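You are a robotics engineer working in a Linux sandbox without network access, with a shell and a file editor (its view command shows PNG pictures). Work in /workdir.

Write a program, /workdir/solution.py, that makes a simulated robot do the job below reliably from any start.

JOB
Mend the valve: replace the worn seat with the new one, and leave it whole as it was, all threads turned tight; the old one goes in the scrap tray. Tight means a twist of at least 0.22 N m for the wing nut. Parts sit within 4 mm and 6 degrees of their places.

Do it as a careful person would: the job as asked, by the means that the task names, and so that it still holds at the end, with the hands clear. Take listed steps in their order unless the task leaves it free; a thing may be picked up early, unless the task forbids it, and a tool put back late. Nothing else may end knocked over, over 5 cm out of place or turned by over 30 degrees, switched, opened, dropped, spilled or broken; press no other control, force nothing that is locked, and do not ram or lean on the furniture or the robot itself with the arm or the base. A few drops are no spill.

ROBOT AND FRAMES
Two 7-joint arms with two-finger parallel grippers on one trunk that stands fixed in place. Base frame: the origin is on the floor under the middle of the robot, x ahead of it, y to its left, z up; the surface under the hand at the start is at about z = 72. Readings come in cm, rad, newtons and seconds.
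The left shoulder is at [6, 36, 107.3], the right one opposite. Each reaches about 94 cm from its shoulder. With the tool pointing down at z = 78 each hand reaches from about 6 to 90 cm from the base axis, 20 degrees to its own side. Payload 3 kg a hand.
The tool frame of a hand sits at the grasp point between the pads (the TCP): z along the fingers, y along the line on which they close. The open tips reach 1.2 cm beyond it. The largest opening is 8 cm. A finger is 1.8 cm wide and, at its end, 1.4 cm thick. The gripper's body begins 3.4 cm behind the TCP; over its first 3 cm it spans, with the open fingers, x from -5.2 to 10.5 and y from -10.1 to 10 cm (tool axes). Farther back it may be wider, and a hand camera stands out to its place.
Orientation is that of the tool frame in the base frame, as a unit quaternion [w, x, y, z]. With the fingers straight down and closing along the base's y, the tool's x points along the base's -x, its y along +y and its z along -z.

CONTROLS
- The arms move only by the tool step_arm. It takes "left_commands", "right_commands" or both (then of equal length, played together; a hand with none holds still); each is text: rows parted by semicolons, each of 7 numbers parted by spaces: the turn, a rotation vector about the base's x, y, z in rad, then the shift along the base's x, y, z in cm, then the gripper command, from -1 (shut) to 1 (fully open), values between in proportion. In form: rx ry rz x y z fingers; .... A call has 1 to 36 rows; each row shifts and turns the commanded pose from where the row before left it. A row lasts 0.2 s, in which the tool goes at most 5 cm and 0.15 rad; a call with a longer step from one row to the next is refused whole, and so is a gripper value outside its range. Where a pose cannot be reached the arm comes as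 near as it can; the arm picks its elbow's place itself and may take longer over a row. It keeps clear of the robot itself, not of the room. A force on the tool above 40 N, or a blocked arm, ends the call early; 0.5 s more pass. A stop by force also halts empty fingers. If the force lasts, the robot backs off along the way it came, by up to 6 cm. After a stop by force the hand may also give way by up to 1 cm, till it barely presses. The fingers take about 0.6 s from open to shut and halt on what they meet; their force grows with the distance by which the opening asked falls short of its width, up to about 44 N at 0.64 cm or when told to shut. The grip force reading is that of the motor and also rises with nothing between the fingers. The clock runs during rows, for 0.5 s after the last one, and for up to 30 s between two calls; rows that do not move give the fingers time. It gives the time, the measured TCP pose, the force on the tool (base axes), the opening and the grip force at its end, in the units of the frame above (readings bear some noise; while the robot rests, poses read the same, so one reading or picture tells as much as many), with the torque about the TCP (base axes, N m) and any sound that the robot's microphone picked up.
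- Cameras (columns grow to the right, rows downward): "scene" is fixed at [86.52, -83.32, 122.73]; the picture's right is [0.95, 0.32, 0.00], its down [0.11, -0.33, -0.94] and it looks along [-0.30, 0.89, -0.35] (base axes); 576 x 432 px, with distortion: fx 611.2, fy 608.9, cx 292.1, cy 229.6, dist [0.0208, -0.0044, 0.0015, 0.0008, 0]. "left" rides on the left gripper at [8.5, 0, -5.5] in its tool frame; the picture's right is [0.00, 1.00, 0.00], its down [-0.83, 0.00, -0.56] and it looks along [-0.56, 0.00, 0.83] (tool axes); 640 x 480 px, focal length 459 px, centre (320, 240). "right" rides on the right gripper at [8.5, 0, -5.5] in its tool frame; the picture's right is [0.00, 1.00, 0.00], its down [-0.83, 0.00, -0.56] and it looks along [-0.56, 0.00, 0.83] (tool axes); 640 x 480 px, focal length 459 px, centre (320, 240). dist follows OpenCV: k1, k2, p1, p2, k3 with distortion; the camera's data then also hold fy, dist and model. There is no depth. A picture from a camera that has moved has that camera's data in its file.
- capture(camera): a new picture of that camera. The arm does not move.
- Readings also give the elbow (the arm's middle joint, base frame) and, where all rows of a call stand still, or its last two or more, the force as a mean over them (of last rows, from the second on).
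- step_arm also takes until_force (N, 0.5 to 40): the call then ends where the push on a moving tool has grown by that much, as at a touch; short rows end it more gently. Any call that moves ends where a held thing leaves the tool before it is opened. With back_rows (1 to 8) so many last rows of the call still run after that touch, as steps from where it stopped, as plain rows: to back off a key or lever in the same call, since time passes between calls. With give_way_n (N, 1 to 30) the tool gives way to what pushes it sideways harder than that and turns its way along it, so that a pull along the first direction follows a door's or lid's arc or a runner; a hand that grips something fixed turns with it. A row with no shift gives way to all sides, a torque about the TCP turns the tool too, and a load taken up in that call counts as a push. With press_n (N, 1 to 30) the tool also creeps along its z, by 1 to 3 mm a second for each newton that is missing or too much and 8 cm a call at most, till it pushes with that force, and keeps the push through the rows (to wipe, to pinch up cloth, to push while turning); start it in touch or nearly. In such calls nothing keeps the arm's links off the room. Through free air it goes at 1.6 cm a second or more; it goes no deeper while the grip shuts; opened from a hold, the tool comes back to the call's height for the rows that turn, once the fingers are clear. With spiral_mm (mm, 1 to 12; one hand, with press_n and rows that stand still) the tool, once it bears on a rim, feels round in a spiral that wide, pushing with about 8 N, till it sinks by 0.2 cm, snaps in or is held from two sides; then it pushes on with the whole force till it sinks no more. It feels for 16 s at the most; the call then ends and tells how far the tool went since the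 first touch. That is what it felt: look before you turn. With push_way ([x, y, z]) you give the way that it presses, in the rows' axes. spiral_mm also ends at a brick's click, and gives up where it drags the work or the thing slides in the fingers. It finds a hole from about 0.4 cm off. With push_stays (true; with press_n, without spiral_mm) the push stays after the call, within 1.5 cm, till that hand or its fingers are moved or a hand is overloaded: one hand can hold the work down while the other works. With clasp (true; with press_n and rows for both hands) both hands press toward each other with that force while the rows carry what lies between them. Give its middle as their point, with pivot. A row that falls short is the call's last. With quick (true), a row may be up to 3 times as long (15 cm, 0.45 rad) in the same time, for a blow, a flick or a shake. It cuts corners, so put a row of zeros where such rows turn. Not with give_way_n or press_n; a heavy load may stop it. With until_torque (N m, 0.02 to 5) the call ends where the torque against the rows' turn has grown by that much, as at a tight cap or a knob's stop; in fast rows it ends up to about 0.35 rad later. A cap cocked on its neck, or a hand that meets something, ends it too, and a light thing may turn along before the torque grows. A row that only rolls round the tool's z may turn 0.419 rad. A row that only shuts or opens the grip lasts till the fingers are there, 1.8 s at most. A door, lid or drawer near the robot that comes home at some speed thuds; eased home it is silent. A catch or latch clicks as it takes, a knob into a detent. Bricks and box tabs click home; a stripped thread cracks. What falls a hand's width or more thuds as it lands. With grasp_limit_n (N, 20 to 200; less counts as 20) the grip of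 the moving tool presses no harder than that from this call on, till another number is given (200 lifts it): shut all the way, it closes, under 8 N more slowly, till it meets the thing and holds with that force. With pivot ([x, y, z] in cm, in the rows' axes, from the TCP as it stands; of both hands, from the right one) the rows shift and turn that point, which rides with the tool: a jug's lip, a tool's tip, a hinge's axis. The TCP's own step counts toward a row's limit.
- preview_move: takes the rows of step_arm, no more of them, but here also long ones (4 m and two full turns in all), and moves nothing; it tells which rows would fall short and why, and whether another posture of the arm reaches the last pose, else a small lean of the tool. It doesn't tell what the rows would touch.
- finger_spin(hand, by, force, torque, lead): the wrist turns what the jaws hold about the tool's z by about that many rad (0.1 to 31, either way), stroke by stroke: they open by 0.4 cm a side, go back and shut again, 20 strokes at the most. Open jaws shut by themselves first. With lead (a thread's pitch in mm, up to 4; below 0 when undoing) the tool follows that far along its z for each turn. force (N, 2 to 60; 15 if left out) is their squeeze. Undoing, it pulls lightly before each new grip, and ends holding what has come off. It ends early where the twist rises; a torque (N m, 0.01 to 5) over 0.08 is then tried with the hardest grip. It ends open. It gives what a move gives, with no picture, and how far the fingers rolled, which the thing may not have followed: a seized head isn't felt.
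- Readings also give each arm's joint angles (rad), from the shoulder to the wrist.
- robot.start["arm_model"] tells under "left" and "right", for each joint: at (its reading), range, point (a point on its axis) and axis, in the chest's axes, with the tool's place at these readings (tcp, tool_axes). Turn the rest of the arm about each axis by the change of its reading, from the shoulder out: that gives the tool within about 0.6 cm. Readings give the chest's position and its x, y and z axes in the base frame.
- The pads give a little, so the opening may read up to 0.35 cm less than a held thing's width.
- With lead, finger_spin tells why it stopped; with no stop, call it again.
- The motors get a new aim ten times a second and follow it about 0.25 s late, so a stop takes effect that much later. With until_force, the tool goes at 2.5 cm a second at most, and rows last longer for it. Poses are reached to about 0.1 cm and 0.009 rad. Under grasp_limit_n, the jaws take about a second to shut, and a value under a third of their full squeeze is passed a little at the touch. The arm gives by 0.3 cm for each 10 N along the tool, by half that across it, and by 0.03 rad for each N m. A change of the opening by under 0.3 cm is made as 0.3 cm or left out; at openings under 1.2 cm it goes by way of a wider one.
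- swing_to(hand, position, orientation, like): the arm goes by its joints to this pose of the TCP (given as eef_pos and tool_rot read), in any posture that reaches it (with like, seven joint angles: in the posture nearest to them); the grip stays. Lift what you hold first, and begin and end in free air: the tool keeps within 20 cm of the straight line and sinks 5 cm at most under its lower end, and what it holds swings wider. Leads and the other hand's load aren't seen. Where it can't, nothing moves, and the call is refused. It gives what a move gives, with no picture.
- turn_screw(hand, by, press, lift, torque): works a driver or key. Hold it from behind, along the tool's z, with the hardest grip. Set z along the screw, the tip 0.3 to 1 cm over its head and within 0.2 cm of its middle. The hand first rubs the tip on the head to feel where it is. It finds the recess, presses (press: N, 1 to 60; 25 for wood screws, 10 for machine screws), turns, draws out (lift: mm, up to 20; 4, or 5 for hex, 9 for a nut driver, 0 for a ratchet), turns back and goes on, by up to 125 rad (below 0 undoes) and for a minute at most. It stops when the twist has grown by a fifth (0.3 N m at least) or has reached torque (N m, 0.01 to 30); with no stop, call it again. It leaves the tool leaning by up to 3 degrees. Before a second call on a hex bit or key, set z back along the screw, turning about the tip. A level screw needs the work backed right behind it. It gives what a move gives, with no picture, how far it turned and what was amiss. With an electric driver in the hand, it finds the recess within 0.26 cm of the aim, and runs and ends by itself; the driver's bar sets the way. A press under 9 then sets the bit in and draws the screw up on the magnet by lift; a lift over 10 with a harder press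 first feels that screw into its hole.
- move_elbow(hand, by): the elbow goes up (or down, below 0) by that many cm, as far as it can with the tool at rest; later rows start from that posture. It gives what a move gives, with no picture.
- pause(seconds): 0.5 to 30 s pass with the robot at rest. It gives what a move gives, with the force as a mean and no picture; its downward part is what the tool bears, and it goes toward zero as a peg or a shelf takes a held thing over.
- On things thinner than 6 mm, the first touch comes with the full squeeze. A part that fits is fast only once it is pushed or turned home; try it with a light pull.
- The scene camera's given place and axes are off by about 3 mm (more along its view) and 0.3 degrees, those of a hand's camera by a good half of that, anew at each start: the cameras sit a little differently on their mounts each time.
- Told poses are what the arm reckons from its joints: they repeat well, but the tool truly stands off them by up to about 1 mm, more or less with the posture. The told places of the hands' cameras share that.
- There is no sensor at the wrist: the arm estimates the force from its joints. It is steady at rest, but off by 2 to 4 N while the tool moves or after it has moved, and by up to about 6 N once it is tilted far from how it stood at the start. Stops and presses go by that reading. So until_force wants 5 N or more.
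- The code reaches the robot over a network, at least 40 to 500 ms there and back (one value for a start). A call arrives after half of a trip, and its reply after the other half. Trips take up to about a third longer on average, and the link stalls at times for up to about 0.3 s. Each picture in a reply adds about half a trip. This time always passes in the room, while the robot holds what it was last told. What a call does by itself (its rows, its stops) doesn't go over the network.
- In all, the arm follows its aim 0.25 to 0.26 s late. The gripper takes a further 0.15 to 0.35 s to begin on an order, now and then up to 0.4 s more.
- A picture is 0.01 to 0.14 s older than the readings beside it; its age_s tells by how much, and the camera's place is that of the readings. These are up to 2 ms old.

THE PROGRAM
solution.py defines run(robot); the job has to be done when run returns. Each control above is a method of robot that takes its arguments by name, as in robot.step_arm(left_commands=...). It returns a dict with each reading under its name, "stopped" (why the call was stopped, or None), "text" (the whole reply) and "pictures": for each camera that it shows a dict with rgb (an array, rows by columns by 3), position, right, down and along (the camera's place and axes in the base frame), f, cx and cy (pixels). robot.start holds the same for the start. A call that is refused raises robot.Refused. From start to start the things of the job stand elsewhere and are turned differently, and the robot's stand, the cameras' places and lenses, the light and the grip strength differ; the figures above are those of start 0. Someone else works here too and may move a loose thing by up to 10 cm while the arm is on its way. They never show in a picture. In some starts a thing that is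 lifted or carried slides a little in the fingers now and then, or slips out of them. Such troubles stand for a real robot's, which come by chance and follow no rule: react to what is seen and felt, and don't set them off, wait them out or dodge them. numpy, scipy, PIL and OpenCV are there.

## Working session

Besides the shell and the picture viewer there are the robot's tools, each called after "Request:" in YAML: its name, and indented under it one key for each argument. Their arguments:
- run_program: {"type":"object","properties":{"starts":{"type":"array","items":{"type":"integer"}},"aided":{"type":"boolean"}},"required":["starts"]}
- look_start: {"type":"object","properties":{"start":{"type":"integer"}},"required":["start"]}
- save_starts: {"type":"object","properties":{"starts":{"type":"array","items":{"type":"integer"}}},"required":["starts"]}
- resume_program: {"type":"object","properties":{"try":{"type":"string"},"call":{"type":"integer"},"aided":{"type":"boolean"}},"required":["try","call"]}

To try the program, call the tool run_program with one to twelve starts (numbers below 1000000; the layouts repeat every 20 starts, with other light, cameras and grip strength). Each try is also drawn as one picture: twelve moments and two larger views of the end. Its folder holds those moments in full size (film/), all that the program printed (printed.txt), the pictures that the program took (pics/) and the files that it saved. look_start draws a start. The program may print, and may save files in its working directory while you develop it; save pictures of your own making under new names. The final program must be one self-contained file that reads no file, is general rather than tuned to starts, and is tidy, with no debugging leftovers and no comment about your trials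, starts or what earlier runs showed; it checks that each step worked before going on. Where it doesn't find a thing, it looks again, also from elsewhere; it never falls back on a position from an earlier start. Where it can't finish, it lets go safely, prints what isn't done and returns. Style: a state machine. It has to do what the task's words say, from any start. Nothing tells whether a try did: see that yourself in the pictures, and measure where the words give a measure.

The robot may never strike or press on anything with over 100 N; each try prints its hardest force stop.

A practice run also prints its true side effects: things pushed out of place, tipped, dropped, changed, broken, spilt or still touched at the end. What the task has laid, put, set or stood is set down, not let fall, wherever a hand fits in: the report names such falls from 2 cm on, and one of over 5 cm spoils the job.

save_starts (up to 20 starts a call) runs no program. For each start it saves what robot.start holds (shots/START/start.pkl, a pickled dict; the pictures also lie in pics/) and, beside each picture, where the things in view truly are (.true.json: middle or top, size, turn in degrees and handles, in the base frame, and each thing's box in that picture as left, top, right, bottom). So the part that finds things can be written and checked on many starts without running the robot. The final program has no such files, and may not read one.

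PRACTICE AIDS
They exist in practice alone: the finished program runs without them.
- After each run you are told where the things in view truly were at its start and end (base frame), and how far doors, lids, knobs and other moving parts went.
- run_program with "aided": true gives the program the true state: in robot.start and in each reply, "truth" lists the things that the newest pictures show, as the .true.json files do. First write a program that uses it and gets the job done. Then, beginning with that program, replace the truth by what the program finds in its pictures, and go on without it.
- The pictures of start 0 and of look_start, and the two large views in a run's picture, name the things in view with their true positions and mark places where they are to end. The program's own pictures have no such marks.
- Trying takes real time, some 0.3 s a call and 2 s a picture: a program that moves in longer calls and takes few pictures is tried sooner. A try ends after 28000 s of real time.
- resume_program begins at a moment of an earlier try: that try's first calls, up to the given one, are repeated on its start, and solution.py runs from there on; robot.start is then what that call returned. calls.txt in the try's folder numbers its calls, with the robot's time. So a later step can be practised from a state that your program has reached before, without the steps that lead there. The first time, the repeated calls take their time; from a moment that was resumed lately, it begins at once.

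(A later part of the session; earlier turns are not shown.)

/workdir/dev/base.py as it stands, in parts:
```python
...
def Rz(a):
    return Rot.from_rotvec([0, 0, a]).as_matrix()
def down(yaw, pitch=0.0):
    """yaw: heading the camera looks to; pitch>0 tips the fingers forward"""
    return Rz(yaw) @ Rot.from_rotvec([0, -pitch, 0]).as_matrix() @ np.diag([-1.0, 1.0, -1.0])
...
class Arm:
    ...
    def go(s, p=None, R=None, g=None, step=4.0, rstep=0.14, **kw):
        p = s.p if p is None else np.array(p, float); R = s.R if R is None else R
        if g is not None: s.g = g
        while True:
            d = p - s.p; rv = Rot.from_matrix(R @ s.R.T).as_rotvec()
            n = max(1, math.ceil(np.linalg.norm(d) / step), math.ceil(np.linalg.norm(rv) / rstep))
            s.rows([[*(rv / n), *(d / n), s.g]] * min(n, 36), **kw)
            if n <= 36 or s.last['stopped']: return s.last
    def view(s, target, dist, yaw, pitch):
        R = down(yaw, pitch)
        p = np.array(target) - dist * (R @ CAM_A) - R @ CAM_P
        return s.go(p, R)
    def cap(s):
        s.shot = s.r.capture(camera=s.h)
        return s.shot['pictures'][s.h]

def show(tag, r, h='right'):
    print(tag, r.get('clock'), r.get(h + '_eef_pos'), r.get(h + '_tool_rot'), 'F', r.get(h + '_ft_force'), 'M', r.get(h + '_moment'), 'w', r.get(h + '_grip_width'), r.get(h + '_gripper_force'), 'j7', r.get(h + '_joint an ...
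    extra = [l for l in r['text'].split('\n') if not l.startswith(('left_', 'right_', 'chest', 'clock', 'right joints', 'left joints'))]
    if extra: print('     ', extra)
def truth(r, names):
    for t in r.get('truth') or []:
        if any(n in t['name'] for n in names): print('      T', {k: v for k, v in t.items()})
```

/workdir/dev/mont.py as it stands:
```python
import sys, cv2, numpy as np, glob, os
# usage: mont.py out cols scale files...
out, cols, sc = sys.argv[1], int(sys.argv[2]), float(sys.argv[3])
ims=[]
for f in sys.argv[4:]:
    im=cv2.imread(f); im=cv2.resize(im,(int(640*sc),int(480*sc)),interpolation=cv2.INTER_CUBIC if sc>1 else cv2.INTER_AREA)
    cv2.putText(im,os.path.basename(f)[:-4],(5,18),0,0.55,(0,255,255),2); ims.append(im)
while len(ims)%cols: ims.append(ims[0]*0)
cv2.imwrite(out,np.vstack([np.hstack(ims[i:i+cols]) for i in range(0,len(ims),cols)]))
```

```bash
cd /workdir; grep -v "71.8, -19.4" runs/005_start0/printed.txt | cut -c1-200 | awk 'NR<45 || /^K|T \{|^up|pull/'
```

```text
a 4.3 [62.45, -10.21, 92.56] [0.0, 0.383, 0.924, -0.001] F [-0.7, -1.4, 0.1] M [0.03, -0.1, 0.01] w 2.76 0.1 j7 1.29 STOP None
[ 62.43814 -10.11314  84.5    ]
z 5.2 [62.45, -10.2, 92.56] [0.0, 0.381, 0.924, 0.001] F [-1.0, -1.1, 0.4] M [-0.01, -0.14, 0.07] w 2.76 0.0 j7 1.288 STOP None
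z 6.1 [62.45, -10.2, 92.56] [0.0, 0.381, 0.924, 0.001] F [-0.9, -1.1, 0.4] M [-0.01, -0.13, 0.08] w 2.76 0.1 j7 1.288 STOP None
z 7.0 [62.45, -10.2, 92.56] [0.0, 0.382, 0.924, 0.001] F [-0.9, -1.0, 0.3] M [-0.02, -0.13, 0.07] w 2.76 0.1 j7 1.288 STOP None
go 8.0 [62.41, -10.09, 92.46] [0.0, 0.381, 0.924, 0.001] F [-0.9, -0.7, 1.1] M [0.06, -0.02, 0.12] w 2.76 0.0 j7 1.29 STOP None
go 8.9 [62.47, -10.09, 92.55] [-0.003, 0.386, 0.923, -0.003] F [-0.1, -1.3, 1.2] M [0.04, 0.08, 0.1] w 2.76 0.0 j7 1.297 STOP None
r+ 11.2 [62.52, -10.13, 92.57] [-0.003, 0.925, -0.38, 0.001] F [0.3, -1.8, -1.6] M [0.12, 0.1, 0.03] w 2.76 0.1 j7 -1.655 STOP None
z 12.1 [62.49, -10.09, 92.57] [-0.003, 0.923, -0.384, 0.001] F [0.4, -0.9, -1.5] M [-0.03, 0.06, -0.04] w 2.76 0.1 j7 -1.646 STOP None
r- 14.4 [62.5, -10.1, 92.51] [0.0, 0.389, 0.921, -0.003] F [0.0, -0.4, -0.1] M [0.0, 0.06, -0.06] w 2.76 0.0 j7 1.295 STOP None
z 15.3 [62.49, -10.07, 92.53] [0.0, 0.384, 0.923, -0.003] F [0.2, -0.1, -0.1] M [-0.05, 0.01, 0.02] w 2.76 0.1 j7 1.286 STOP None
r+ 17.6 [62.48, -10.07, 92.59] [-0.002, 0.925, -0.379, 0.002] F [-0.4, -0.5, -1.3] M [-0.03, 0.11, -0.04] w 2.76 0.1 j7 -1.655 STOP None
z 18.5 [62.49, -10.1, 92.56] [-0.002, 0.923, -0.384, 0.001] F [0.7, -0.3, -1.1] M [-0.08, 0.1, -0.03] w 2.76 0.1 j7 -1.648 STOP None
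r- 20.8 [62.5, -10.14, 92.6] [0.0, 0.388, 0.922, -0.001] F [0.3, -1.2, -1.0] M [0.02, 0.01, 0.05] w 2.76 0.1 j7 1.292 STOP None
z 21.7 [62.5, -10.12, 92.58] [0.0, 0.384, 0.923, -0.002] F [0.6, -0.9, -0.4] M [0.12, 0.1, -0.04] w 2.76 0.0 j7 1.283 STOP None
b 23.4 [62.42, -10.01, 84.47] [0.0, 0.384, 0.924, -0.002] F [0.8, -1.5, 0.3] M [0.05, 0.14, 0.03] w 2.76 0.0 j7 1.321 STOP None
shut 24.9 [62.38, -10.09, 84.43] [0.0, 0.384, 0.924, -0.002] F [-1.6, -1.7, -0.1] M [0.09, 0.14, 0.06] w 1.74 25.6 j7 1.319 STOP None
turn 27.2 [62.46, -10.18, 84.49] [0.001, 0.925, -0.381, 0.002] F [0.0, -2.6, 0.7] M [0.17, 0.03, 0.09] w 1.71 25.1 j7 -1.515 STOP None
pull 28.5 [62.46, -10.18, 84.49] [0.001, 0.924, -0.382, 0.002] F [1.8, -2.2, -4.0] M [0.12, 0.01, 0.07] w 1.71 25.0 j7 -1.513 STOP None
      T {'name': 'wing nut', 'centre': [62.4, -10.1, 84.4], 'size': [4.2, 1.8, 2.5], 'yaw': 135.0, 'tilt': 0, 'foot_top_z': [83.2, 85.7]}
back 30.1 [62.46, -10.18, 84.49] [0.001, 0.924, -0.382, 0.002] F [0.1, -3.2, 0.5] M [0.11, 0.05, 0.07] w 1.71 25.8 j7 -1.513 STOP None
K 0 -3.97 0.53
ret 34.0 [62.45, -10.13, 84.5] [0.0, 0.383, 0.924, 0.001] F [0.4, -0.2, 0.8] M [-0.05, -0.06, 0.11] w 2.82 0.1 j7 1.323 STOP None
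fix 34.9 [62.45, -10.11, 84.51] [-0.001, 0.383, 0.924, 0.001] F [0.4, -0.1, 0.7] M [-0.05, -0.06, 0.12] w 2.82 0.1 j7 1.323 STOP None
shut 36.6 [62.41, -10.14, 84.5] [0.003, 0.384, 0.924, -0.002] F [1.5, -2.5, 0.4] M [-0.19, -0.05, 0.03] w 1.71 25.9 j7 1.332 STOP None
turn 38.9 [62.44, -10.15, 84.58] [-0.001, 0.925, -0.379, -0.001] F [1.7, -2.4, -0.1] M [-0.21, 0.11, 0.03] w 1.71 25.9 j7 -1.506 STOP None
pull 40.2 [62.43, -10.15, 84.58] [-0.002, 0.925, -0.379, -0.001] F [3.4, -1.7, -5.5] M [-0.19, 0.08, 0.03] w 1.71 25.8 j7 -1.506 STOP None
back 41.5 [62.44, -10.15, 84.58] [-0.002, 0.925, -0.379, -0.001] F [1.6, -2.7, -0.1] M [-0.17, 0.12, 0.01] w 1.71 26.3 j7 -1.506 STOP None
K 1 -4.95 -0.12
ret 45.4 [62.42, -10.07, 84.7] [0.001, 0.383, 0.924, -0.002] F [-0.7, -1.1, 0.6] M [0.1, -0.09, 0.22] w 2.82 0.1 j7 1.36 STOP None
fix 46.4 [62.43, -10.13, 84.54] [-0.002, 0.384, 0.924, 0.001] F [-0.6, -1.6, 0.9] M [0.22, -0.09, 0.19] w 2.82 0.0 j7 1.351 STOP None
shut 47.9 [62.4, -10.13, 84.52] [-0.002, 0.383, 0.924, 0.001] F [-3.5, -3.0, 1.1] M [0.15, 0.02, 0.11] w 1.74 26.2 j7 1.351 STOP None
turn 50.2 [62.42, -10.16, 84.62] [0.001, 0.924, -0.381, 0.0] F [0.8, -3.3, 1.1] M [0.02, 0.19, 0.03] w 1.71 25.2 j7 -1.482 STOP None
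pull 51.5 [62.42, -10.16, 84.62] [0.0, 0.924, -0.383, -0.001] F [0.6, -0.9, -4.6] M [0.08, 0.17, 0.03] w 1.71 25.5 j7 -1.48 STOP None
back 53.5 [62.42, -10.16, 84.62] [0.0, 0.924, -0.383, -0.001] F [-0.6, -1.2, 1.0] M [0.13, 0.16, 0.02] w 1.71 25.4 j7 -1.48 STOP None
K 2 -4.28 1.05
ret 58.2 [62.46, -10.04, 84.68] [-0.002, 0.382, 0.924, 0.002] F [-0.5, -1.4, 1.4] M [0.17, 0.04, 0.17] w 2.82 0.1 j7 1.361 STOP None
fix 59.1 [62.4, -10.17, 84.69] [0.001, 0.382, 0.924, -0.001] F [0.5, -0.8, 0.7] M [0.03, 0.1, 0.12] w 2.82 0.0 j7 1.368 STOP None
shut 60.8 [62.43, -10.15, 84.69] [0.001, 0.382, 0.924, -0.001] F [0.4, -1.2, 0.6] M [0.06, 0.13, 0.1] w 1.71 25.9 j7 1.368 STOP None
turn 63.1 [62.44, -10.15, 84.75] [-0.001, 0.924, -0.382, -0.003] F [0.5, -0.7, 0.4] M [0.03, 0.03, 0.04] w 1.71 25.3 j7 -1.471 STOP None
pull 64.4 [62.44, -10.15, 84.76] [-0.001, 0.924, -0.384, -0.003] F [0.5, -0.5, -5.3] M [0.06, 0.04, 0.04] w 1.71 26.2 j7 -1.47 STOP None
back 65.7 [62.44, -10.15, 84.75] [-0.001, 0.924, -0.384, -0.003] F [-0.4, -1.1, 0.3] M [0.06, 0.05, 0.03] w 1.71 25.6 j7 -1.47 STOP None
K 3 -4.89 0.34
ret 69.6 [62.44, -10.15, 84.77] [0.002, 0.383, 0.924, -0.001] F [0.8, -1.5, 1.5] M [0.08, 0.12, 0.07] w 2.82 0.0 j7 1.396 STOP None
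pull 75.6 [62.42, -10.13, 84.84] [0.0, 0.923, -0.384, -0.001] F [-1.0, -0.4, -5.6] M [-0.11, -0.29, 0.16] w 1.71 25.5 j7 -1.447 STOP None
      T {'name': 'wing nut', 'centre': [62.4, -10.1, 84.7], 'size': [4.2, 1.8, 2.5], 'yaw': 130.0, 'tilt': 0, 'foot_top_z': [83.4, 85.9]}
K 4 -5.31 0.05
pull 87.0 [62.51, -10.23, 84.94] [0.001, 0.923, -0.384, 0.0] F [1.8, -2.2, -5.0] M [-0.03, 0.03, 0.13] w 1.61 22.6 j7 -1.438 STOP None
K 5 -5.07 -0.52
pull 98.2 [62.46, -10.19, 84.99] [0.002, 0.923, -0.385, -0.001] F [0.5, -2.8, -5.1] M [-0.18, -0.12, -0.06] w 1.61 21.7 j7 -1.429 STOP None
K 6 -5.13 -0.5
pull 109.5 [62.42, -10.14, 84.96] [0.001, 0.924, -0.383, 0.0] F [1.0, 0.4, -5.4] M [0.0, 0.09, 0.15] w 1.61 22.1 j7 -1.417 STOP None
K 7 -5.19 0.66
pull 121.7 [62.44, -10.13, 85.05] [0.0, 0.925, -0.381, -0.001] F [1.9, -3.2, -4.7] M [-0.02, 0.04, 0.08] w 1.61 22.3 j7 -1.415 STOP None
      T {'name': 'wing nut', 'centre': [62.4, -10.1, 84.9], 'size': [4.2, 1.8, 2.5], 'yaw': 112.0, 'tilt': 0, 'foot_top_z': [83.6, 86.2]}
K 8 -4.72 -0.07
pull 134.3 [62.42, -10.15, 85.08] [0.0, 0.924, -0.384, 0.0] F [0.7, 1.5, -9.5] M [0.02, 0.13, 0.03] w 1.61 26.1 j7 -1.403 STOP None
      T {'name': 'wing nut', 'centre': [62.4, -10.1, 85.0], 'size': [4.2, 1.8, 2.5], 'yaw': -68.0, 'tilt': 0, 'foot_top_z': [83.7, 86.2]}
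K 9 -8.98 -4.51
pull 146.8 [62.43, -10.16, 85.21] [0.001, 0.924, -0.382, 0.002] F [-0.3, -1.0, -6.3] M [0.03, -0.06, 0.24] w 1.61 21.9 j7 -1.393 STOP None
      T {'name': 'wing nut', 'centre': [62.4, -10.1, 85.0], 'size': [4.2, 1.8, 2.5], 'yaw': 112.0, 'tilt': 0, 'foot_top_z': [83.8, 86.3]}
K 10 -5.87 -0.84
pull 158.3 [62.45, -10.18, 85.26] [-0.001, 0.924, -0.382, 0.0] F [1.9, -2.7, -6.2] M [0.21, -0.14, 0.19] w 1.61 22.1 j7 -1.391 STOP None
      T {'name': 'wing nut', 'centre': [62.4, -10.1, 85.1], 'size': [4.2, 1.8, 2.5], 'yaw': -68.0, 'tilt': 0, 'foot_top_z': [83.8, 86.3]}
K 11 -6.4 0.53
pull 170.0 [62.4, -10.16, 85.55] [0.0, 0.924, -0.383, 0.002] F [0.4, -0.8, -1.5] M [0.13, -0.03, 0.09] w 1.61 21.7 j7 -1.391 STOP None
      T {'name': 'wing nut', 'centre': [62.5, -10.1, 85.4], 'size': [4.2, 1.8, 2.5], 'yaw': 112.0, 'tilt': 0, 'foot_top_z': [84.2, 86.7]}
K 12 -1.51 -0.74
up 173.5 [62.4, -10.13, 88.33] [0.0, 0.924, -0.383, 0.002] F [-0.5, -1.1, -1.2] M [0.02, 0.06, 0.01] w 1.61 21.8 j7 -1.403 STOP None
      T {'name': 'wing nut', 'centre': [62.4, -10.1, 88.2], 'size': [4.2, 1.8, 2.5], 'yaw': 112.0, 'tilt': 0, 'foot_top_z': [86.9, 89.5]}
```

```bash
cd /workdir; cat > dev/tools.py <<'EOF'
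import json, pickle, glob, math, numpy as np, cv2
def load_pic(f):
    d = json.load(open(f[:-4] + '.json'))
    for k in ('position', 'right', 'down', 'along', 'dist'):
        if k in d: d[k] = np.array(d[k], float)
    d['rgb'] = cv2.imread(f)[:, :, ::-1].copy()
    return d
def proj(c, P):
    d = np.asarray(P, float) - c['position']
    z = d @ c['along']; x = d @ c['right'] / z; y = d @ c['down'] / z
    if 'dist' in c:
        k1, k2, p1, p2, k3 = c['dist']; r2 = x * x + y * y; k = 1 + k1 * r2 + k2 * r2 * r2
        x, y = x * k + 2 * p1 * x * y + p2 * (r2 + 2 * x * x), y * k + p1 * (r2 + 2 * y * y) + 2 * p2 * x * y
    u = np.stack([c['cx'] + c['f'] * x, c['cy'] + c.get('fy', c['f']) * y], -1)
    u[z < 1] = -1e4
    return u
def things(s):
    T = {}
    for c in ['scene', 'left', 'right']:
        for t in json.load(open(f'shots/{s}/pics/000_{c}.true.json'))['things']:
            T[(t['name'], tuple(t.get('centre', t.get('top'))))] = t
    return list(T.values())
def start(s): return pickle.load(open(f'shots/{s}/start.pkl', 'rb'))
EOF
python3 - <<'EOF'
import sys; sys.path.insert(0,'dev')
from tools import *
rows=[]
for s in (0,3,7,9):
    d=start(s); V=[t for t in things(s) if t['name']=='outlet cover'][0]
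    a=math.radians(V['yaw']); u=np.array([math.cos(a),math.sin(a),0]); v=np.array([-u[1],u[0],0]); C=np.array([*V['centre'][:2],72.0])
    g=np.arange(-50,50,0.25); U,W=np.meshgrid(g,-g)
    P=C+U[...,None]*u+W[...,None]*v
    r=[]
    for c in ('scene','left','right'):
        p=proj(d['pictures'][c],P).astype(np.float32)
        im=cv2.remap(d['pictures'][c]['rgb'][:,:,::-1].copy(),p[...,0],p[...,1],1)
        for k in range(0,400,40): im[k,::4]=255; im[::4,k]=255
        cv2.circle(im,(200,200),3,(0,0,255),-1); cv2.putText(im,str(s),(5,20),0,.7,(0,255,255),2)
        r.append(im)
    rows.append(np.vstack(r))
cv2.imwrite('tmp/a.png',np.hstack(rows))
for s in range(20):
    T=things(s);V=[t for t in T if t['name']=='outlet cover'][0]
    a=math.radians(V['yaw']); u=np.array([math.cos(a),math.sin(a)]); v=np.array([-u[1],u[0]]); C=np.array(V['centre'][:2])
    print(s,'valve uv',np.round([C@u,C@v],1),[(t['name'],np.round([(t['centre'][:2]-C)@u,(t['centre'][:2]-C)@v],1).tolist(),t['yaw']-V['yaw']) for t in sorted(T,key=lambda t:t['name']) if t['name'] in('new seat','scrap tray','leaflet')])
EOF
```

```text
0 valve uv [57.9 37. ] [('new seat', [-14.1, -1.1], -34.0), ('scrap tray', [-26.4, 4.4], -19.0)]
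1 valve uv [52.9 47. ] [('new seat', [-12.6, -1.1], 40.0), ('scrap tray', [-26.2, -8.3], -18.0)]
2 valve uv [57.8 42. ] [('new seat', [-7.0, -14.1], -68.0), ('scrap tray', [-25.5, -4.0], -11.0)]
3 valve uv [52.9 47. ] [('leaflet', [-8.9, 22.3], -5.0), ('new seat', [-13.7, 0.8], 77.0), ('scrap tray', [-25.8, 0.5], 20.0)]
4 valve uv [62.9 37. ] [('new seat', [1.3, -10.5], 68.0), ('scrap tray', [-19.7, -1.7], 14.0)]
5 valve uv [52.9 42. ] [('leaflet', [-3.5, 24.6], -4.0), ('new seat', [12.1, 3.7], -128.0), ('scrap tray', [-18.8, -1.4], 147.0)]
6 valve uv [52.9 47. ] [('new seat', [-6.3, 8.7], -124.0), ('scrap tray', [-15.0, -8.6], -38.0)]
7 valve uv [57.9 47. ] [('leaflet', [-3.8, 28.6], 0.0), ('new seat', [3.3, 11.8], -99.0), ('scrap tray', [-24.5, 3.0], -12.0)]
8 valve uv [52.9 37.1] [('leaflet', [-0.9, 26.9], 5.0), ('new seat', [12.1, -2.1], -106.0)]
9 valve uv [62.9 42. ] [('leaflet', [-3.4, 27.2], -3.0), ('new seat', [-9.6, 7.3], 66.0), ('scrap tray', [-17.3, -12.4], -34.0)]
10 valve uv [52.9 47. ] [('leaflet', [-3.9, 23.7], 0.0), ('new seat', [13.1, -13.5], 192.0), ('scrap tray', [-16.3, -3.5], -130.0)]
11 valve uv [57.8 42. ] [('new seat', [6.9, -14.4], -65.0), ('scrap tray', [-25.0, 14.6], -1.0)]
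12 valve uv [52.9 47. ] [('leaflet', [6.7, 20.9], -10.0), ('new seat', [3.0, -8.1], 207.0), ('scrap tray', [-18.5, -10.7], 32.0)]
13 valve uv [52.9 47. ] [('leaflet', [-4.2, 25.7], -16.0), ('new seat', [9.0, -10.1], 175.0), ('scrap tray', [-16.9, -3.0], 0.0)]
14 valve uv [52.9 47. ] [('new seat', [-4.5, -12.0], 151.0), ('scrap tray', [-25.7, -4.3], -21.0)]
15 valve uv [52.9 42. ] [('new seat', [11.0, 0.1], 17.0)]
16 valve uv [52.9 37.1] [('leaflet', [-8.3, 27.2], 4.0), ('new seat', [3.6, 10.5], 174.0), ('scrap tray', [-22.1, -1.3], -8.0)]
17 valve uv [52.9 42. ] [('leaflet', [-9.4, 20.6], 4.0), ('new seat', [-7.1, -9.1], 96.0), ('scrap tray', [-24.4, -7.4], 11.0)]
18 valve uv [52.9 47. ] [('leaflet', [-5.5, 25.5], 13.0), ('new seat', [16.1, -4.2], -64.0), ('scrap tray', [-20.4, 1.6], -35.0)]
19 valve uv [57.8 42. ] [('leaflet', [-5.4, 24.5], 0.0), ('new seat', [13.5, -1.8], 191.0)]
```

View /workdir/tmp/a.png

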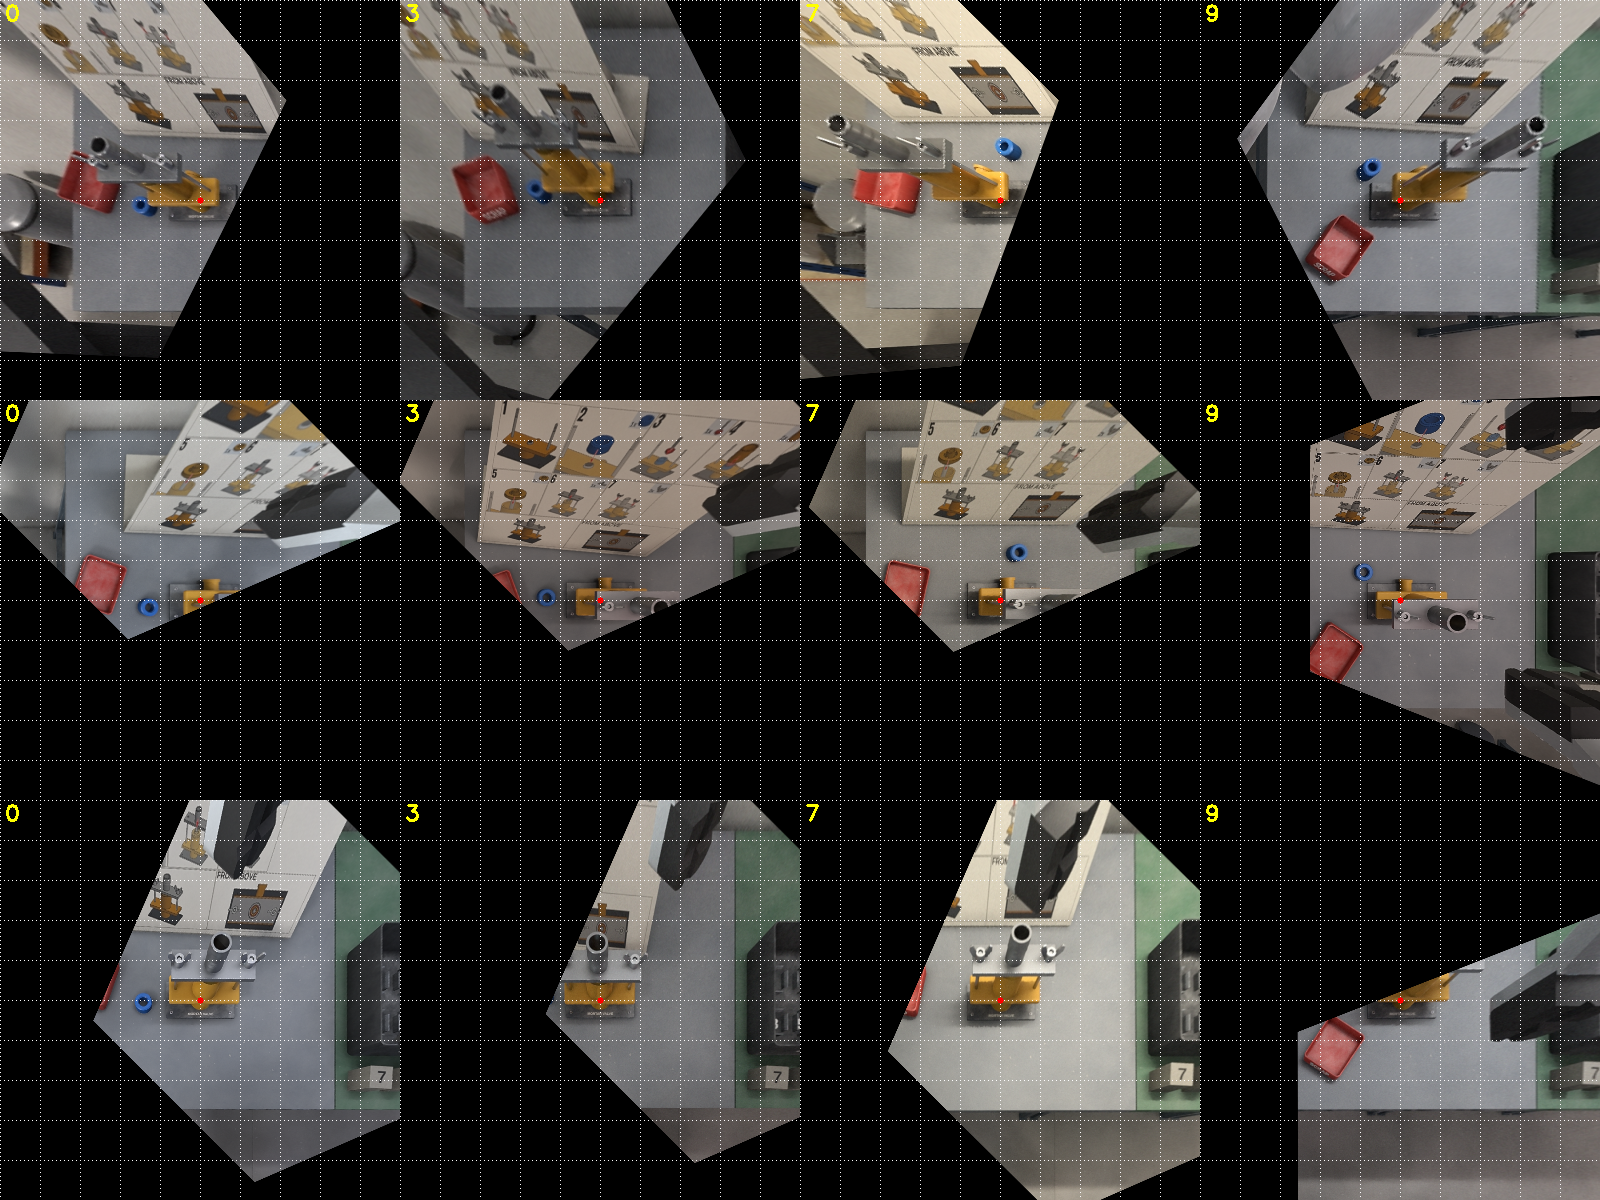

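```bash
cd /workdir; cat >> dev/base.py <<'EOF'

VC = np.array([67.105, -14.78, 0]); VY = math.radians(-45)
def W(u, v, z): return VC + Rz(VY) @ np.array([u, v, z], float)
def D(deg, pitch=0): return down(VY + math.radians(deg), pitch)
def G(w): return w / 4 - 1
def setdown(a, z, w):
    p = a.p; a.go([p[0], p[1], z + 0.6], step=3)
    show('down', a.rows([[0, 0, 0, 0, 0, -0.1, a.g]] * 14, until_force=5))
    a.cap()
    a.g = G(w); show('open', a.rows([[0, 0, 0, 0, 0, 0, a.g]]))
    a.go(a.p + [0, 0, 6], step=2); a.cap()
EOF
cat > dev/e4.py <<'EOF'
def run(robot):
    a = Arm(robot, 'right'); a.last = robot.step_arm(right_commands='0 0 0 0 0 0 -1'); a.g = -1
    a.go(W(-6.6, 0, 93), D(90)); a.go(W(-12, -21, 93), D(90)); setdown(a, 73.4, 2.8); truth(a.shot, ['nut'])
    a.go(W(-12, -21, 93)); a.go(W(6.6, 0, 93), D(0), g=-0.3); a.cap()
    z = 84.45; pitch = 0.125
    for k in range(16):
        a.go(W(6.6, 0, z), D(0), g=-0.3, step=2)
        a.rows([[0, 0, 0, 0, 0, 0, -1]] + [[0, 0, math.pi / 8, 0, 0, pitch / 16, -1]] * 8, grasp_limit_n=40)
        show('turn', a.last)
        z += pitch / 2
        if k >= 10:
            z0 = a.p[2]
            show('pull', a.rows([[0, 0, 0, 0, 0, 0.25, -1]] + [[0, 0, 0, 0, 0, 0, -1]] * 2))
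            if a.p[2] - z0 > 0.15: print('OFF', k); break
            a.rows([[0, 0, 0, 0, 0, -0.25, -1]])
        a.rows([[0, 0, 0, 0, 0, 0, -0.3]] + [[0, 0, 0, 0, 0, 1.4, -0.3]] * 2 + [[0, 0, -math.pi / 8, 0, 0, 0, -0.3]] * 8)
    a.g = -1
    a.go(a.p + [0, 0, 8]); a.cap(); truth(a.shot, ['nut'])
    a.go(W(-5, -21, 93), D(90)); setdown(a, 73.4, 2.8); truth(a.shot, ['nut'])
    a.go(W(-5, -21, 95)); a.go(W(0, 0, 95), D(90), g=G(5)); a.cap()
    show('pre', a.go(W(0, 0, 85.8), step=2)); show('shut', a.go(g=-1)); a.cap()
    show('lift', a.go(W(0, 0, 96), step=1, until_force=12)); a.cap(); truth(a.shot, ['cover'])
    a.go(W(20, -18, 96), D(90)); setdown(a, 75.5, 5); truth(a.shot, ['cover'])
    a.go(W(20, -18, 97))
    for yy, pp, d in ((90, -0.3, 20), (90, 0.1, 20), (90, 0.7, 22), (45, 0.5, 22)):
        a.view(W(0, 0, 82), d, VY + math.radians(yy), pp); a.cap()
    truth(a.shot, [''])
    a.go(W(0, 0, 92), D(90), g=1)
EOF
cat dev/base.py dev/e4.py > solution.py
```

```text
(no output)
```

Request:
resume_program:
  try: "005_start0"
  call: 101
  aided: true

```text
start 0: the program ran to its end; ended at 343 s after 89 calls; force stops 0; side effects: none; picture: runs/006_start0/film.png
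truly, at the start (base frame, cm): new seat middle [56.4, -5.6, 72.8], turned -79.0 degrees; valve barrel middle [67.1, -14.8, 79.0], turned -45.0 degrees; stem guide middle [67.1, -14.8, 82.0], turned -45.0 degrees; outlet cover middle [67.1, -14.8, 84.9], turned -45.0 degrees; wing nut middle [62.4, -10.1, 84.3], turned -45.0 degrees; wing nut middle [71.8, -19.4, 84.3], turned -45.0 degrees; scrap top [51.5, 7.0, 72.4], turned -64.0 degrees; scrap tray middle [51.5, 7.0, 73.2], turned -64.0 degrees
truly, at the end (base frame, cm): new seat middle [56.4, -5.6, 72.8], turned -79.0 degrees; valve poppet middle [67.1, -14.8, 80.5], turned -45.0 degrees; valve barrel middle [67.1, -14.8, 79.0], turned -45.0 degrees; stem guide middle [67.1, -14.8, 82.0], turned -45.0 degrees; outlet cover middle [68.4, -41.7, 74.6], turned -45.0 degrees; wing nut middle [43.8, -21.1, 73.2], turned 22.0 degrees; wing nut middle [48.9, -26.0, 73.2], turned 47.0 degrees; worn seat middle [67.1, -14.8, 77.3], turned -45.0 degrees; scrap top [51.5, 7.0, 72.4], turned -64.0 degrees; leaflet middle [86.6, 2.4, 85.3], turned -47.0 degrees; scrap tray middle [51.5, 7.0, 73.2], turned -64.0 degrees
4.8 [67.09, -14.75, 85.82] [-0.001, -0.382, 0.924, 0.0] F [0.3, -0.2, 1.8] M [0.07, 0.07, 0.09] w 3.47 44.2 j7 0.003 STOP None
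lift 319.9 [67.17, -14.8, 96.03] [-0.001, -0.382, 0.924, -0.001] F [1.1, 0.3, -3.5] M [-0.16, 0.15, -0.1] w 3.47 44.3 j7 -0.07 STOP None
      T {'name': 'outlet cover', 'centre': [67.1, -14.8, 95.1], 'size': [16.0, 5.6, 5.2], 'yaw': -45.0, 'tilt': 0, 'foot_top_z': [92.5, 97.7]}
down 326.9 [68.43, -41.62, 75.54] [-0.001, -0.382, 0.924, -0.001] F [-0.2, -0.9, -1.9] M [0.0, 0.08, -0.05] w 3.47 43.9 j7 -0.346 STOP stopped in row 9 (right hand): the force on the tool changed by as much as was asked; the commanded pose now lies on the row's line, as far along as the tool got
      ["stopped in row 9 (right hand): the force on the tool changed by as much as was asked; the commanded pose now lies on the row's line, as far along as the tool got"]
open 328.2 [68.44, -41.63, 75.55] [-0.001, -0.382, 0.924, -0.001] F [-0.2, -0.6, 0.3] M [0.0, 0.07, -0.04] w 4.99 0.1 j7 -0.346 STOP None
      T {'name': 'outlet cover', 'centre': [68.4, -41.7, 74.6], 'size': [16.0, 5.6, 5.2], 'yaw': -45.0, 'tilt': 0, 'foot_top_z': [72.0, 77.2]}
      T {'name': 'new seat', 'centre': [56.4, -5.6, 72.8], 'size': [4.2, 4.2, 1.6], 'yaw': -79.0, 'tilt': 0, 'foot_top_z': [72.0, 73.6]}
      T {'name': 'valve poppet', 'centre': [67.1, -14.8, 80.5], 'size': [3.4, 3.4, 6.4], 'yaw': -45.0, 'tilt': 0, 'foot_top_z': [77.3, 83.7]}
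      T {'name': 'valve barrel', 'centre': [67.1, -14.8, 79.0], 'size': [5.6, 5.6, 5.0], 'yaw': -45.0, 'tilt': 0, 'foot_top_z': [76.5, 81.5]}
      T {'name': 'stem guide', 'centre': [67.1, -14.8, 82.0], 'size': [5.6, 5.6, 2.1], 'yaw': -45.0, 'tilt': 0, 'foot_top_z': [81.0, 83.1]}
      T {'name': 'outlet cover', 'centre': [68.4, -41.7, 74.6], 'size': [16.0, 5.6, 5.2], 'yaw': -45.0, 'tilt': 0, 'foot_top_z': [72.0, 77.2]}
      T {'name': 'wing nut', 'centre': [43.8, -21.1, 73.2], 'size': [4.2, 1.8, 2.5], 'yaw': 22.0, 'tilt': 0, 'foot_top_z': [72.0, 74.5]}
      T {'name': 'wing nut', 'centre': [48.9, -26.0, 73.2], 'size': [4.2, 1.8, 2.5], 'yaw': 47.0, 'tilt': 0, 'foot_top_z': [72.0, 74.5]}
      T {'name': 'scrap', 'top': [51.5, 7.0, 72.4], 'size': [9.4, 11.4], 'yaw': -64.0}
      T {'name': 'scrap tray', 'centre': [51.5, 7.0, 73.2], 'size': [10.0, 12.0, 2.5], 'yaw': -64.0, 'tilt': 0, 'foot_top_z': [72.0, 74.5]}
      T {'name': 'leaflet', 'centre': [86.6, 2.4, 85.3], 'size': [42.0, 19.3, 26.5], 'yaw': -47.0, 'tilt': 0, 'foot_top_z': [72.0, 98.5]}
```

```bash
cd /workdir; R=$(ls -d runs/* | tail -1); echo $R; cut -c1-200 $R/printed.txt; ls $R/pics/*.png | wc -l
```

```text
runs/006_start0
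down 184.4 [43.75, -21.1, 73.38] [-0.001, -0.38, 0.925, 0.0] F [0.1, -0.8, -0.8] M [-0.03, -0.04, 0.15] w 1.61 21.8 j7 0.394 STOP stopped in row 9 (right hand): the force on the tool changed by as muc
      ["stopped in row 9 (right hand): the force on the tool changed by as much as was asked; the commanded pose now lies on the row's line, as far along as the tool got"]
open 186.0 [43.75, -21.1, 73.38] [-0.001, -0.38, 0.925, 0.0] F [0.2, -0.8, -0.7] M [-0.03, -0.04, 0.15] w 2.82 0.1 j7 0.394 STOP None
      T {'name': 'wing nut', 'centre': [43.8, -21.1, 73.2], 'size': [4.2, 1.8, 2.5], 'yaw': 22.0, 'tilt': 0, 'foot_top_z': [72.0, 74.5]}
      T {'name': 'wing nut', 'centre': [71.8, -19.4, 84.3], 'size': [4.2, 1.8, 2.5], 'yaw': -45.0, 'tilt': 0, 'foot_top_z': [83.1, 85.6]}
turn 198.1 [71.7, -19.43, 84.46] [-0.001, 0.925, -0.381, -0.002] F [-0.4, -1.2, -1.8] M [0.02, 0.07, 0.18] w 1.71 44.3 j7 -1.587 STOP None
turn 206.2 [71.74, -19.46, 84.6] [-0.001, 0.924, -0.382, 0.0] F [-1.0, -0.1, 0.1] M [-0.05, -0.09, 0.18] w 1.71 44.0 j7 -1.585 STOP None
turn 213.8 [71.69, -19.43, 84.63] [-0.001, 0.926, -0.379, 0.001] F [-2.2, 1.0, 0.1] M [0.1, -0.07, 0.04] w 1.71 43.9 j7 -1.585 STOP None
turn 221.4 [71.77, -19.48, 84.67] [-0.001, 0.925, -0.38, -0.001] F [0.6, -0.4, 0.4] M [-0.01, 0.15, -0.02] w 1.71 43.9 j7 -1.587 STOP None
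turn 228.8 [71.73, -19.44, 84.77] [-0.001, 0.926, -0.378, 0.0] F [0.0, 2.3, 0.6] M [0.13, 0.09, 0.03] w 1.71 44.1 j7 -1.588 STOP None
turn 236.1 [71.73, -19.45, 84.81] [0.002, 0.925, -0.38, 0.003] F [-0.1, -0.4, -1.3] M [0.11, -0.07, 0.12] w 1.71 43.9 j7 -1.583 STOP None
turn 243.4 [71.78, -19.49, 84.86] [0.001, 0.926, -0.378, 0.0] F [0.0, -0.6, 0.1] M [-0.09, -0.12, 0.2] w 1.71 44.3 j7 -1.59 STOP None
turn 251.5 [71.76, -19.47, 84.88] [-0.001, 0.926, -0.378, 0.002] F [1.1, -3.1, -4.2] M [0.13, -0.05, 0.12] w 1.71 44.3 j7 -1.588 STOP None
turn 259.6 [71.73, -19.45, 85.0] [-0.002, 0.926, -0.379, 0.001] F [-0.9, 3.8, 0.4] M [-0.15, 0.05, 0.06] w 1.71 43.8 j7 -1.588 STOP None
turn 266.7 [71.77, -19.49, 85.1] [-0.001, 0.926, -0.377, -0.002] F [4.6, 0.2, -0.8] M [-0.37, -0.01, 0.05] w 1.71 44.3 j7 -1.595 STOP None
turn 274.4 [71.73, -19.44, 85.13] [-0.001, 0.926, -0.377, -0.001] F [-3.8, -1.3, -0.7] M [-0.01, -0.13, 0.11] w 1.71 44.0 j7 -1.592 STOP None
pull 275.7 [71.73, -19.44, 85.13] [-0.001, 0.926, -0.378, -0.001] F [-2.8, -1.7, -5.3] M [0.06, -0.12, 0.12] w 1.71 44.4 j7 -1.59 STOP None
turn 284.4 [71.74, -19.44, 85.2] [0.0, 0.926, -0.379, 0.001] F [-0.5, -0.3, -0.8] M [-0.12, -0.03, 0.07] w 1.71 43.6 j7 -1.59 STOP None
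pull 285.7 [71.74, -19.44, 85.2] [0.0, 0.925, -0.379, 0.001] F [0.3, 0.0, -9.0] M [-0.11, -0.06, 0.08] w 1.71 43.9 j7 -1.588 STOP None
turn 293.5 [71.8, -19.48, 85.29] [-0.002, 0.926, -0.379, 0.002] F [1.1, -3.8, -1.3] M [-0.01, 0.09, 0.08] w 1.71 44.2 j7 -1.587 STOP None
pull 294.8 [71.78, -19.38, 85.48] [-0.003, 0.925, -0.38, 0.001] F [0.5, -1.6, -1.4] M [0.0, 0.05, 0.18] w 1.71 44.1 j7 -1.583 STOP None
OFF 12
      T {'name': 'wing nut', 'centre': [43.8, -21.1, 73.2], 'size': [4.2, 1.8, 2.5], 'yaw': 22.0, 'tilt': 0, 'foot_top_z': [72.0, 74.5]}
      T {'name': 'wing nut', 'centre': [71.7, -19.4, 93.4], 'size': [4.2, 1.8, 2.5], 'yaw': 137.0, 'tilt': 0, 'foot_top_z': [92.2, 94.7]}
down 303.8 [48.78, -26.08, 73.38] [0.001, -0.382, 0.924, 0.001] F [0.3, -1.3, 0.7] M [0.13, 0.08, 0.11] w 1.71 43.9 j7 0.281 STOP stopped in row 9 (right hand): the force on the tool changed by as muc
      ["stopped in row 9 (right hand): the force on the tool changed by as much as was asked; the commanded pose now lies on the row's line, as far along as the tool got"]
open 305.4 [48.78, -26.08, 73.38] [0.001, -0.382, 0.924, 0.001] F [0.4, -1.5, 0.7] M [0.14, 0.09, 0.11] w 2.79 0.1 j7 0.281 STOP None
      T {'name': 'wing nut', 'centre': [43.8, -21.1, 73.2], 'size': [4.2, 1.8, 2.5], 'yaw': 22.0, 'tilt': 0, 'foot_top_z': [72.0, 74.5]}
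      T {'name': 'wing nut', 'centre': [48.9, -26.0, 73.2], 'size': [4.2, 1.8, 2.5], 'yaw': 47.0, 'tilt': 0, 'foot_top_z': [72.0, 74.5]}
pre 313.0 [67.08, -14.74, 85.8] [-0.001, -0.382, 0.924, -0.001] F [0.2, -0.2, 1.9] M [0.04, 0.01, 0.09] w 4.99 0.0 j7 0.005 STOP None
shut 314.8 [67.09, -14.75, 85.82] [-0.001, -0.382, 0.924, 0.0] F [0.3, -0.2, 1.8] M [0.07, 0.07, 0.09] w 3.47 44.2 j7 0.003 STOP None
lift 319.9 [67.17, -14.8, 96.03] [-0.001, -0.382, 0.924, -0.001] F [1.1, 0.3, -3.5] M [-0.16, 0.15, -0.1] w 3.47 44.3 j7 -0.07 STOP None
      T {'name': 'outlet cover', 'centre': [67.1, -14.8, 95.1], 'size': [16.0, 5.6, 5.2], 'yaw': -45.0, 'tilt': 0, 'foot_top_z': [92.5, 97.7]}
down 326.9 [68.43, -41.62, 75.54] [-0.001, -0.382, 0.924, -0.001] F [-0.2, -0.9, -1.9] M [0.0, 0.08, -0.05] w 3.47 43.9 j7 -0.346 STOP stopped in row 9 (right hand): the force on the tool changed by a
      ["stopped in row 9 (right hand): the force on the tool changed by as much as was asked; the commanded pose now lies on the row's line, as far along as the tool got"]
open 328.2 [68.44, -41.63, 75.55] [-0.001, -0.382, 0.924, -0.001] F [-0.2, -0.6, 0.3] M [0.0, 0.07, -0.04] w 4.99 0.1 j7 -0.346 STOP None
      T {'name': 'outlet cover', 'centre': [68.4, -41.7, 74.6], 'size': [16.0, 5.6, 5.2], 'yaw': -45.0, 'tilt': 0, 'foot_top_z': [72.0, 77.2]}
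      T {'name': 'new seat', 'centre': [56.4, -5.6, 72.8], 'size': [4.2, 4.2, 1.6], 'yaw': -79.0, 'tilt': 0, 'foot_top_z': [72.0, 73.6]}
      T {'name': 'valve poppet', 'centre': [67.1, -14.8, 80.5], 'size': [3.4, 3.4, 6.4], 'yaw': -45.0, 'tilt': 0, 'foot_top_z': [77.3, 83.7]}
      T {'name': 'valve barrel', 'centre': [67.1, -14.8, 79.0], 'size': [5.6, 5.6, 5.0], 'yaw': -45.0, 'tilt': 0, 'foot_top_z': [76.5, 81.5]}
      T {'name': 'stem guide', 'centre': [67.1, -14.8, 82.0], 'size': [5.6, 5.6, 2.1], 'yaw': -45.0, 'tilt': 0, 'foot_top_z': [81.0, 83.1]}
      T {'name': 'outlet cover', 'centre': [68.4, -41.7, 74.6], 'size': [16.0, 5.6, 5.2], 'yaw': -45.0, 'tilt': 0, 'foot_top_z': [72.0, 77.2]}
      T {'name': 'wing nut', 'centre': [43.8, -21.1, 73.2], 'size': [4.2, 1.8, 2.5], 'yaw': 22.0, 'tilt': 0, 'foot_top_z': [72.0, 74.5]}
      T {'name': 'wing nut', 'centre': [48.9, -26.0, 73.2], 'size': [4.2, 1.8, 2.5], 'yaw': 47.0, 'tilt': 0, 'foot_top_z': [72.0, 74.5]}
      T {'name': 'scrap', 'top': [51.5, 7.0, 72.4], 'size': [9.4, 11.4], 'yaw': -64.0}
      T {'name': 'scrap tray', 'centre': [51.5, 7.0, 73.2], 'size': [10.0, 12.0, 2.5], 'yaw': -64.0, 'tilt': 0, 'foot_top_z': [72.0, 74.5]}
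      T {'name': 'leaflet', 'centre': [86.6, 2.4, 85.3], 'size': [42.0, 19.3, 26.5], 'yaw': -47.0, 'tilt': 0, 'foot_top_z': [72.0, 98.5]}
16
```

```bash
cd /workdir; F=(runs/006_start0/pics/0*_right.png runs/006_start0/pics/1*_right.png); ls runs/006_start0/pics/*.png; F=(runs/006_start0/pics/*_right.png); python3 dev/mont.py tmp/a.png 3 0.9 ${F[@]:0:2} ${F[@]:6:1} ${F[@]:8:3};  python3 dev/mont.py tmp/b.png 2 1.2 ${F[@]:12:4}
```

```text
runs/006_start0/pics/128_right.png
runs/006_start0/pics/135_right.png
runs/006_start0/pics/138_right.png
runs/006_start0/pics/141_right.png
runs/006_start0/pics/194_right.png
runs/006_start0/pics/199_right.png
runs/006_start0/pics/202_right.png
runs/006_start0/pics/205_right.png
runs/006_start0/pics/208_right.png
runs/006_start0/pics/211_right.png
runs/006_start0/pics/215_right.png
runs/006_start0/pics/218_right.png
runs/006_start0/pics/221_right.png
runs/006_start0/pics/223_right.png
runs/006_start0/pics/226_right.png
runs/006_start0/pics/228_right.png
```

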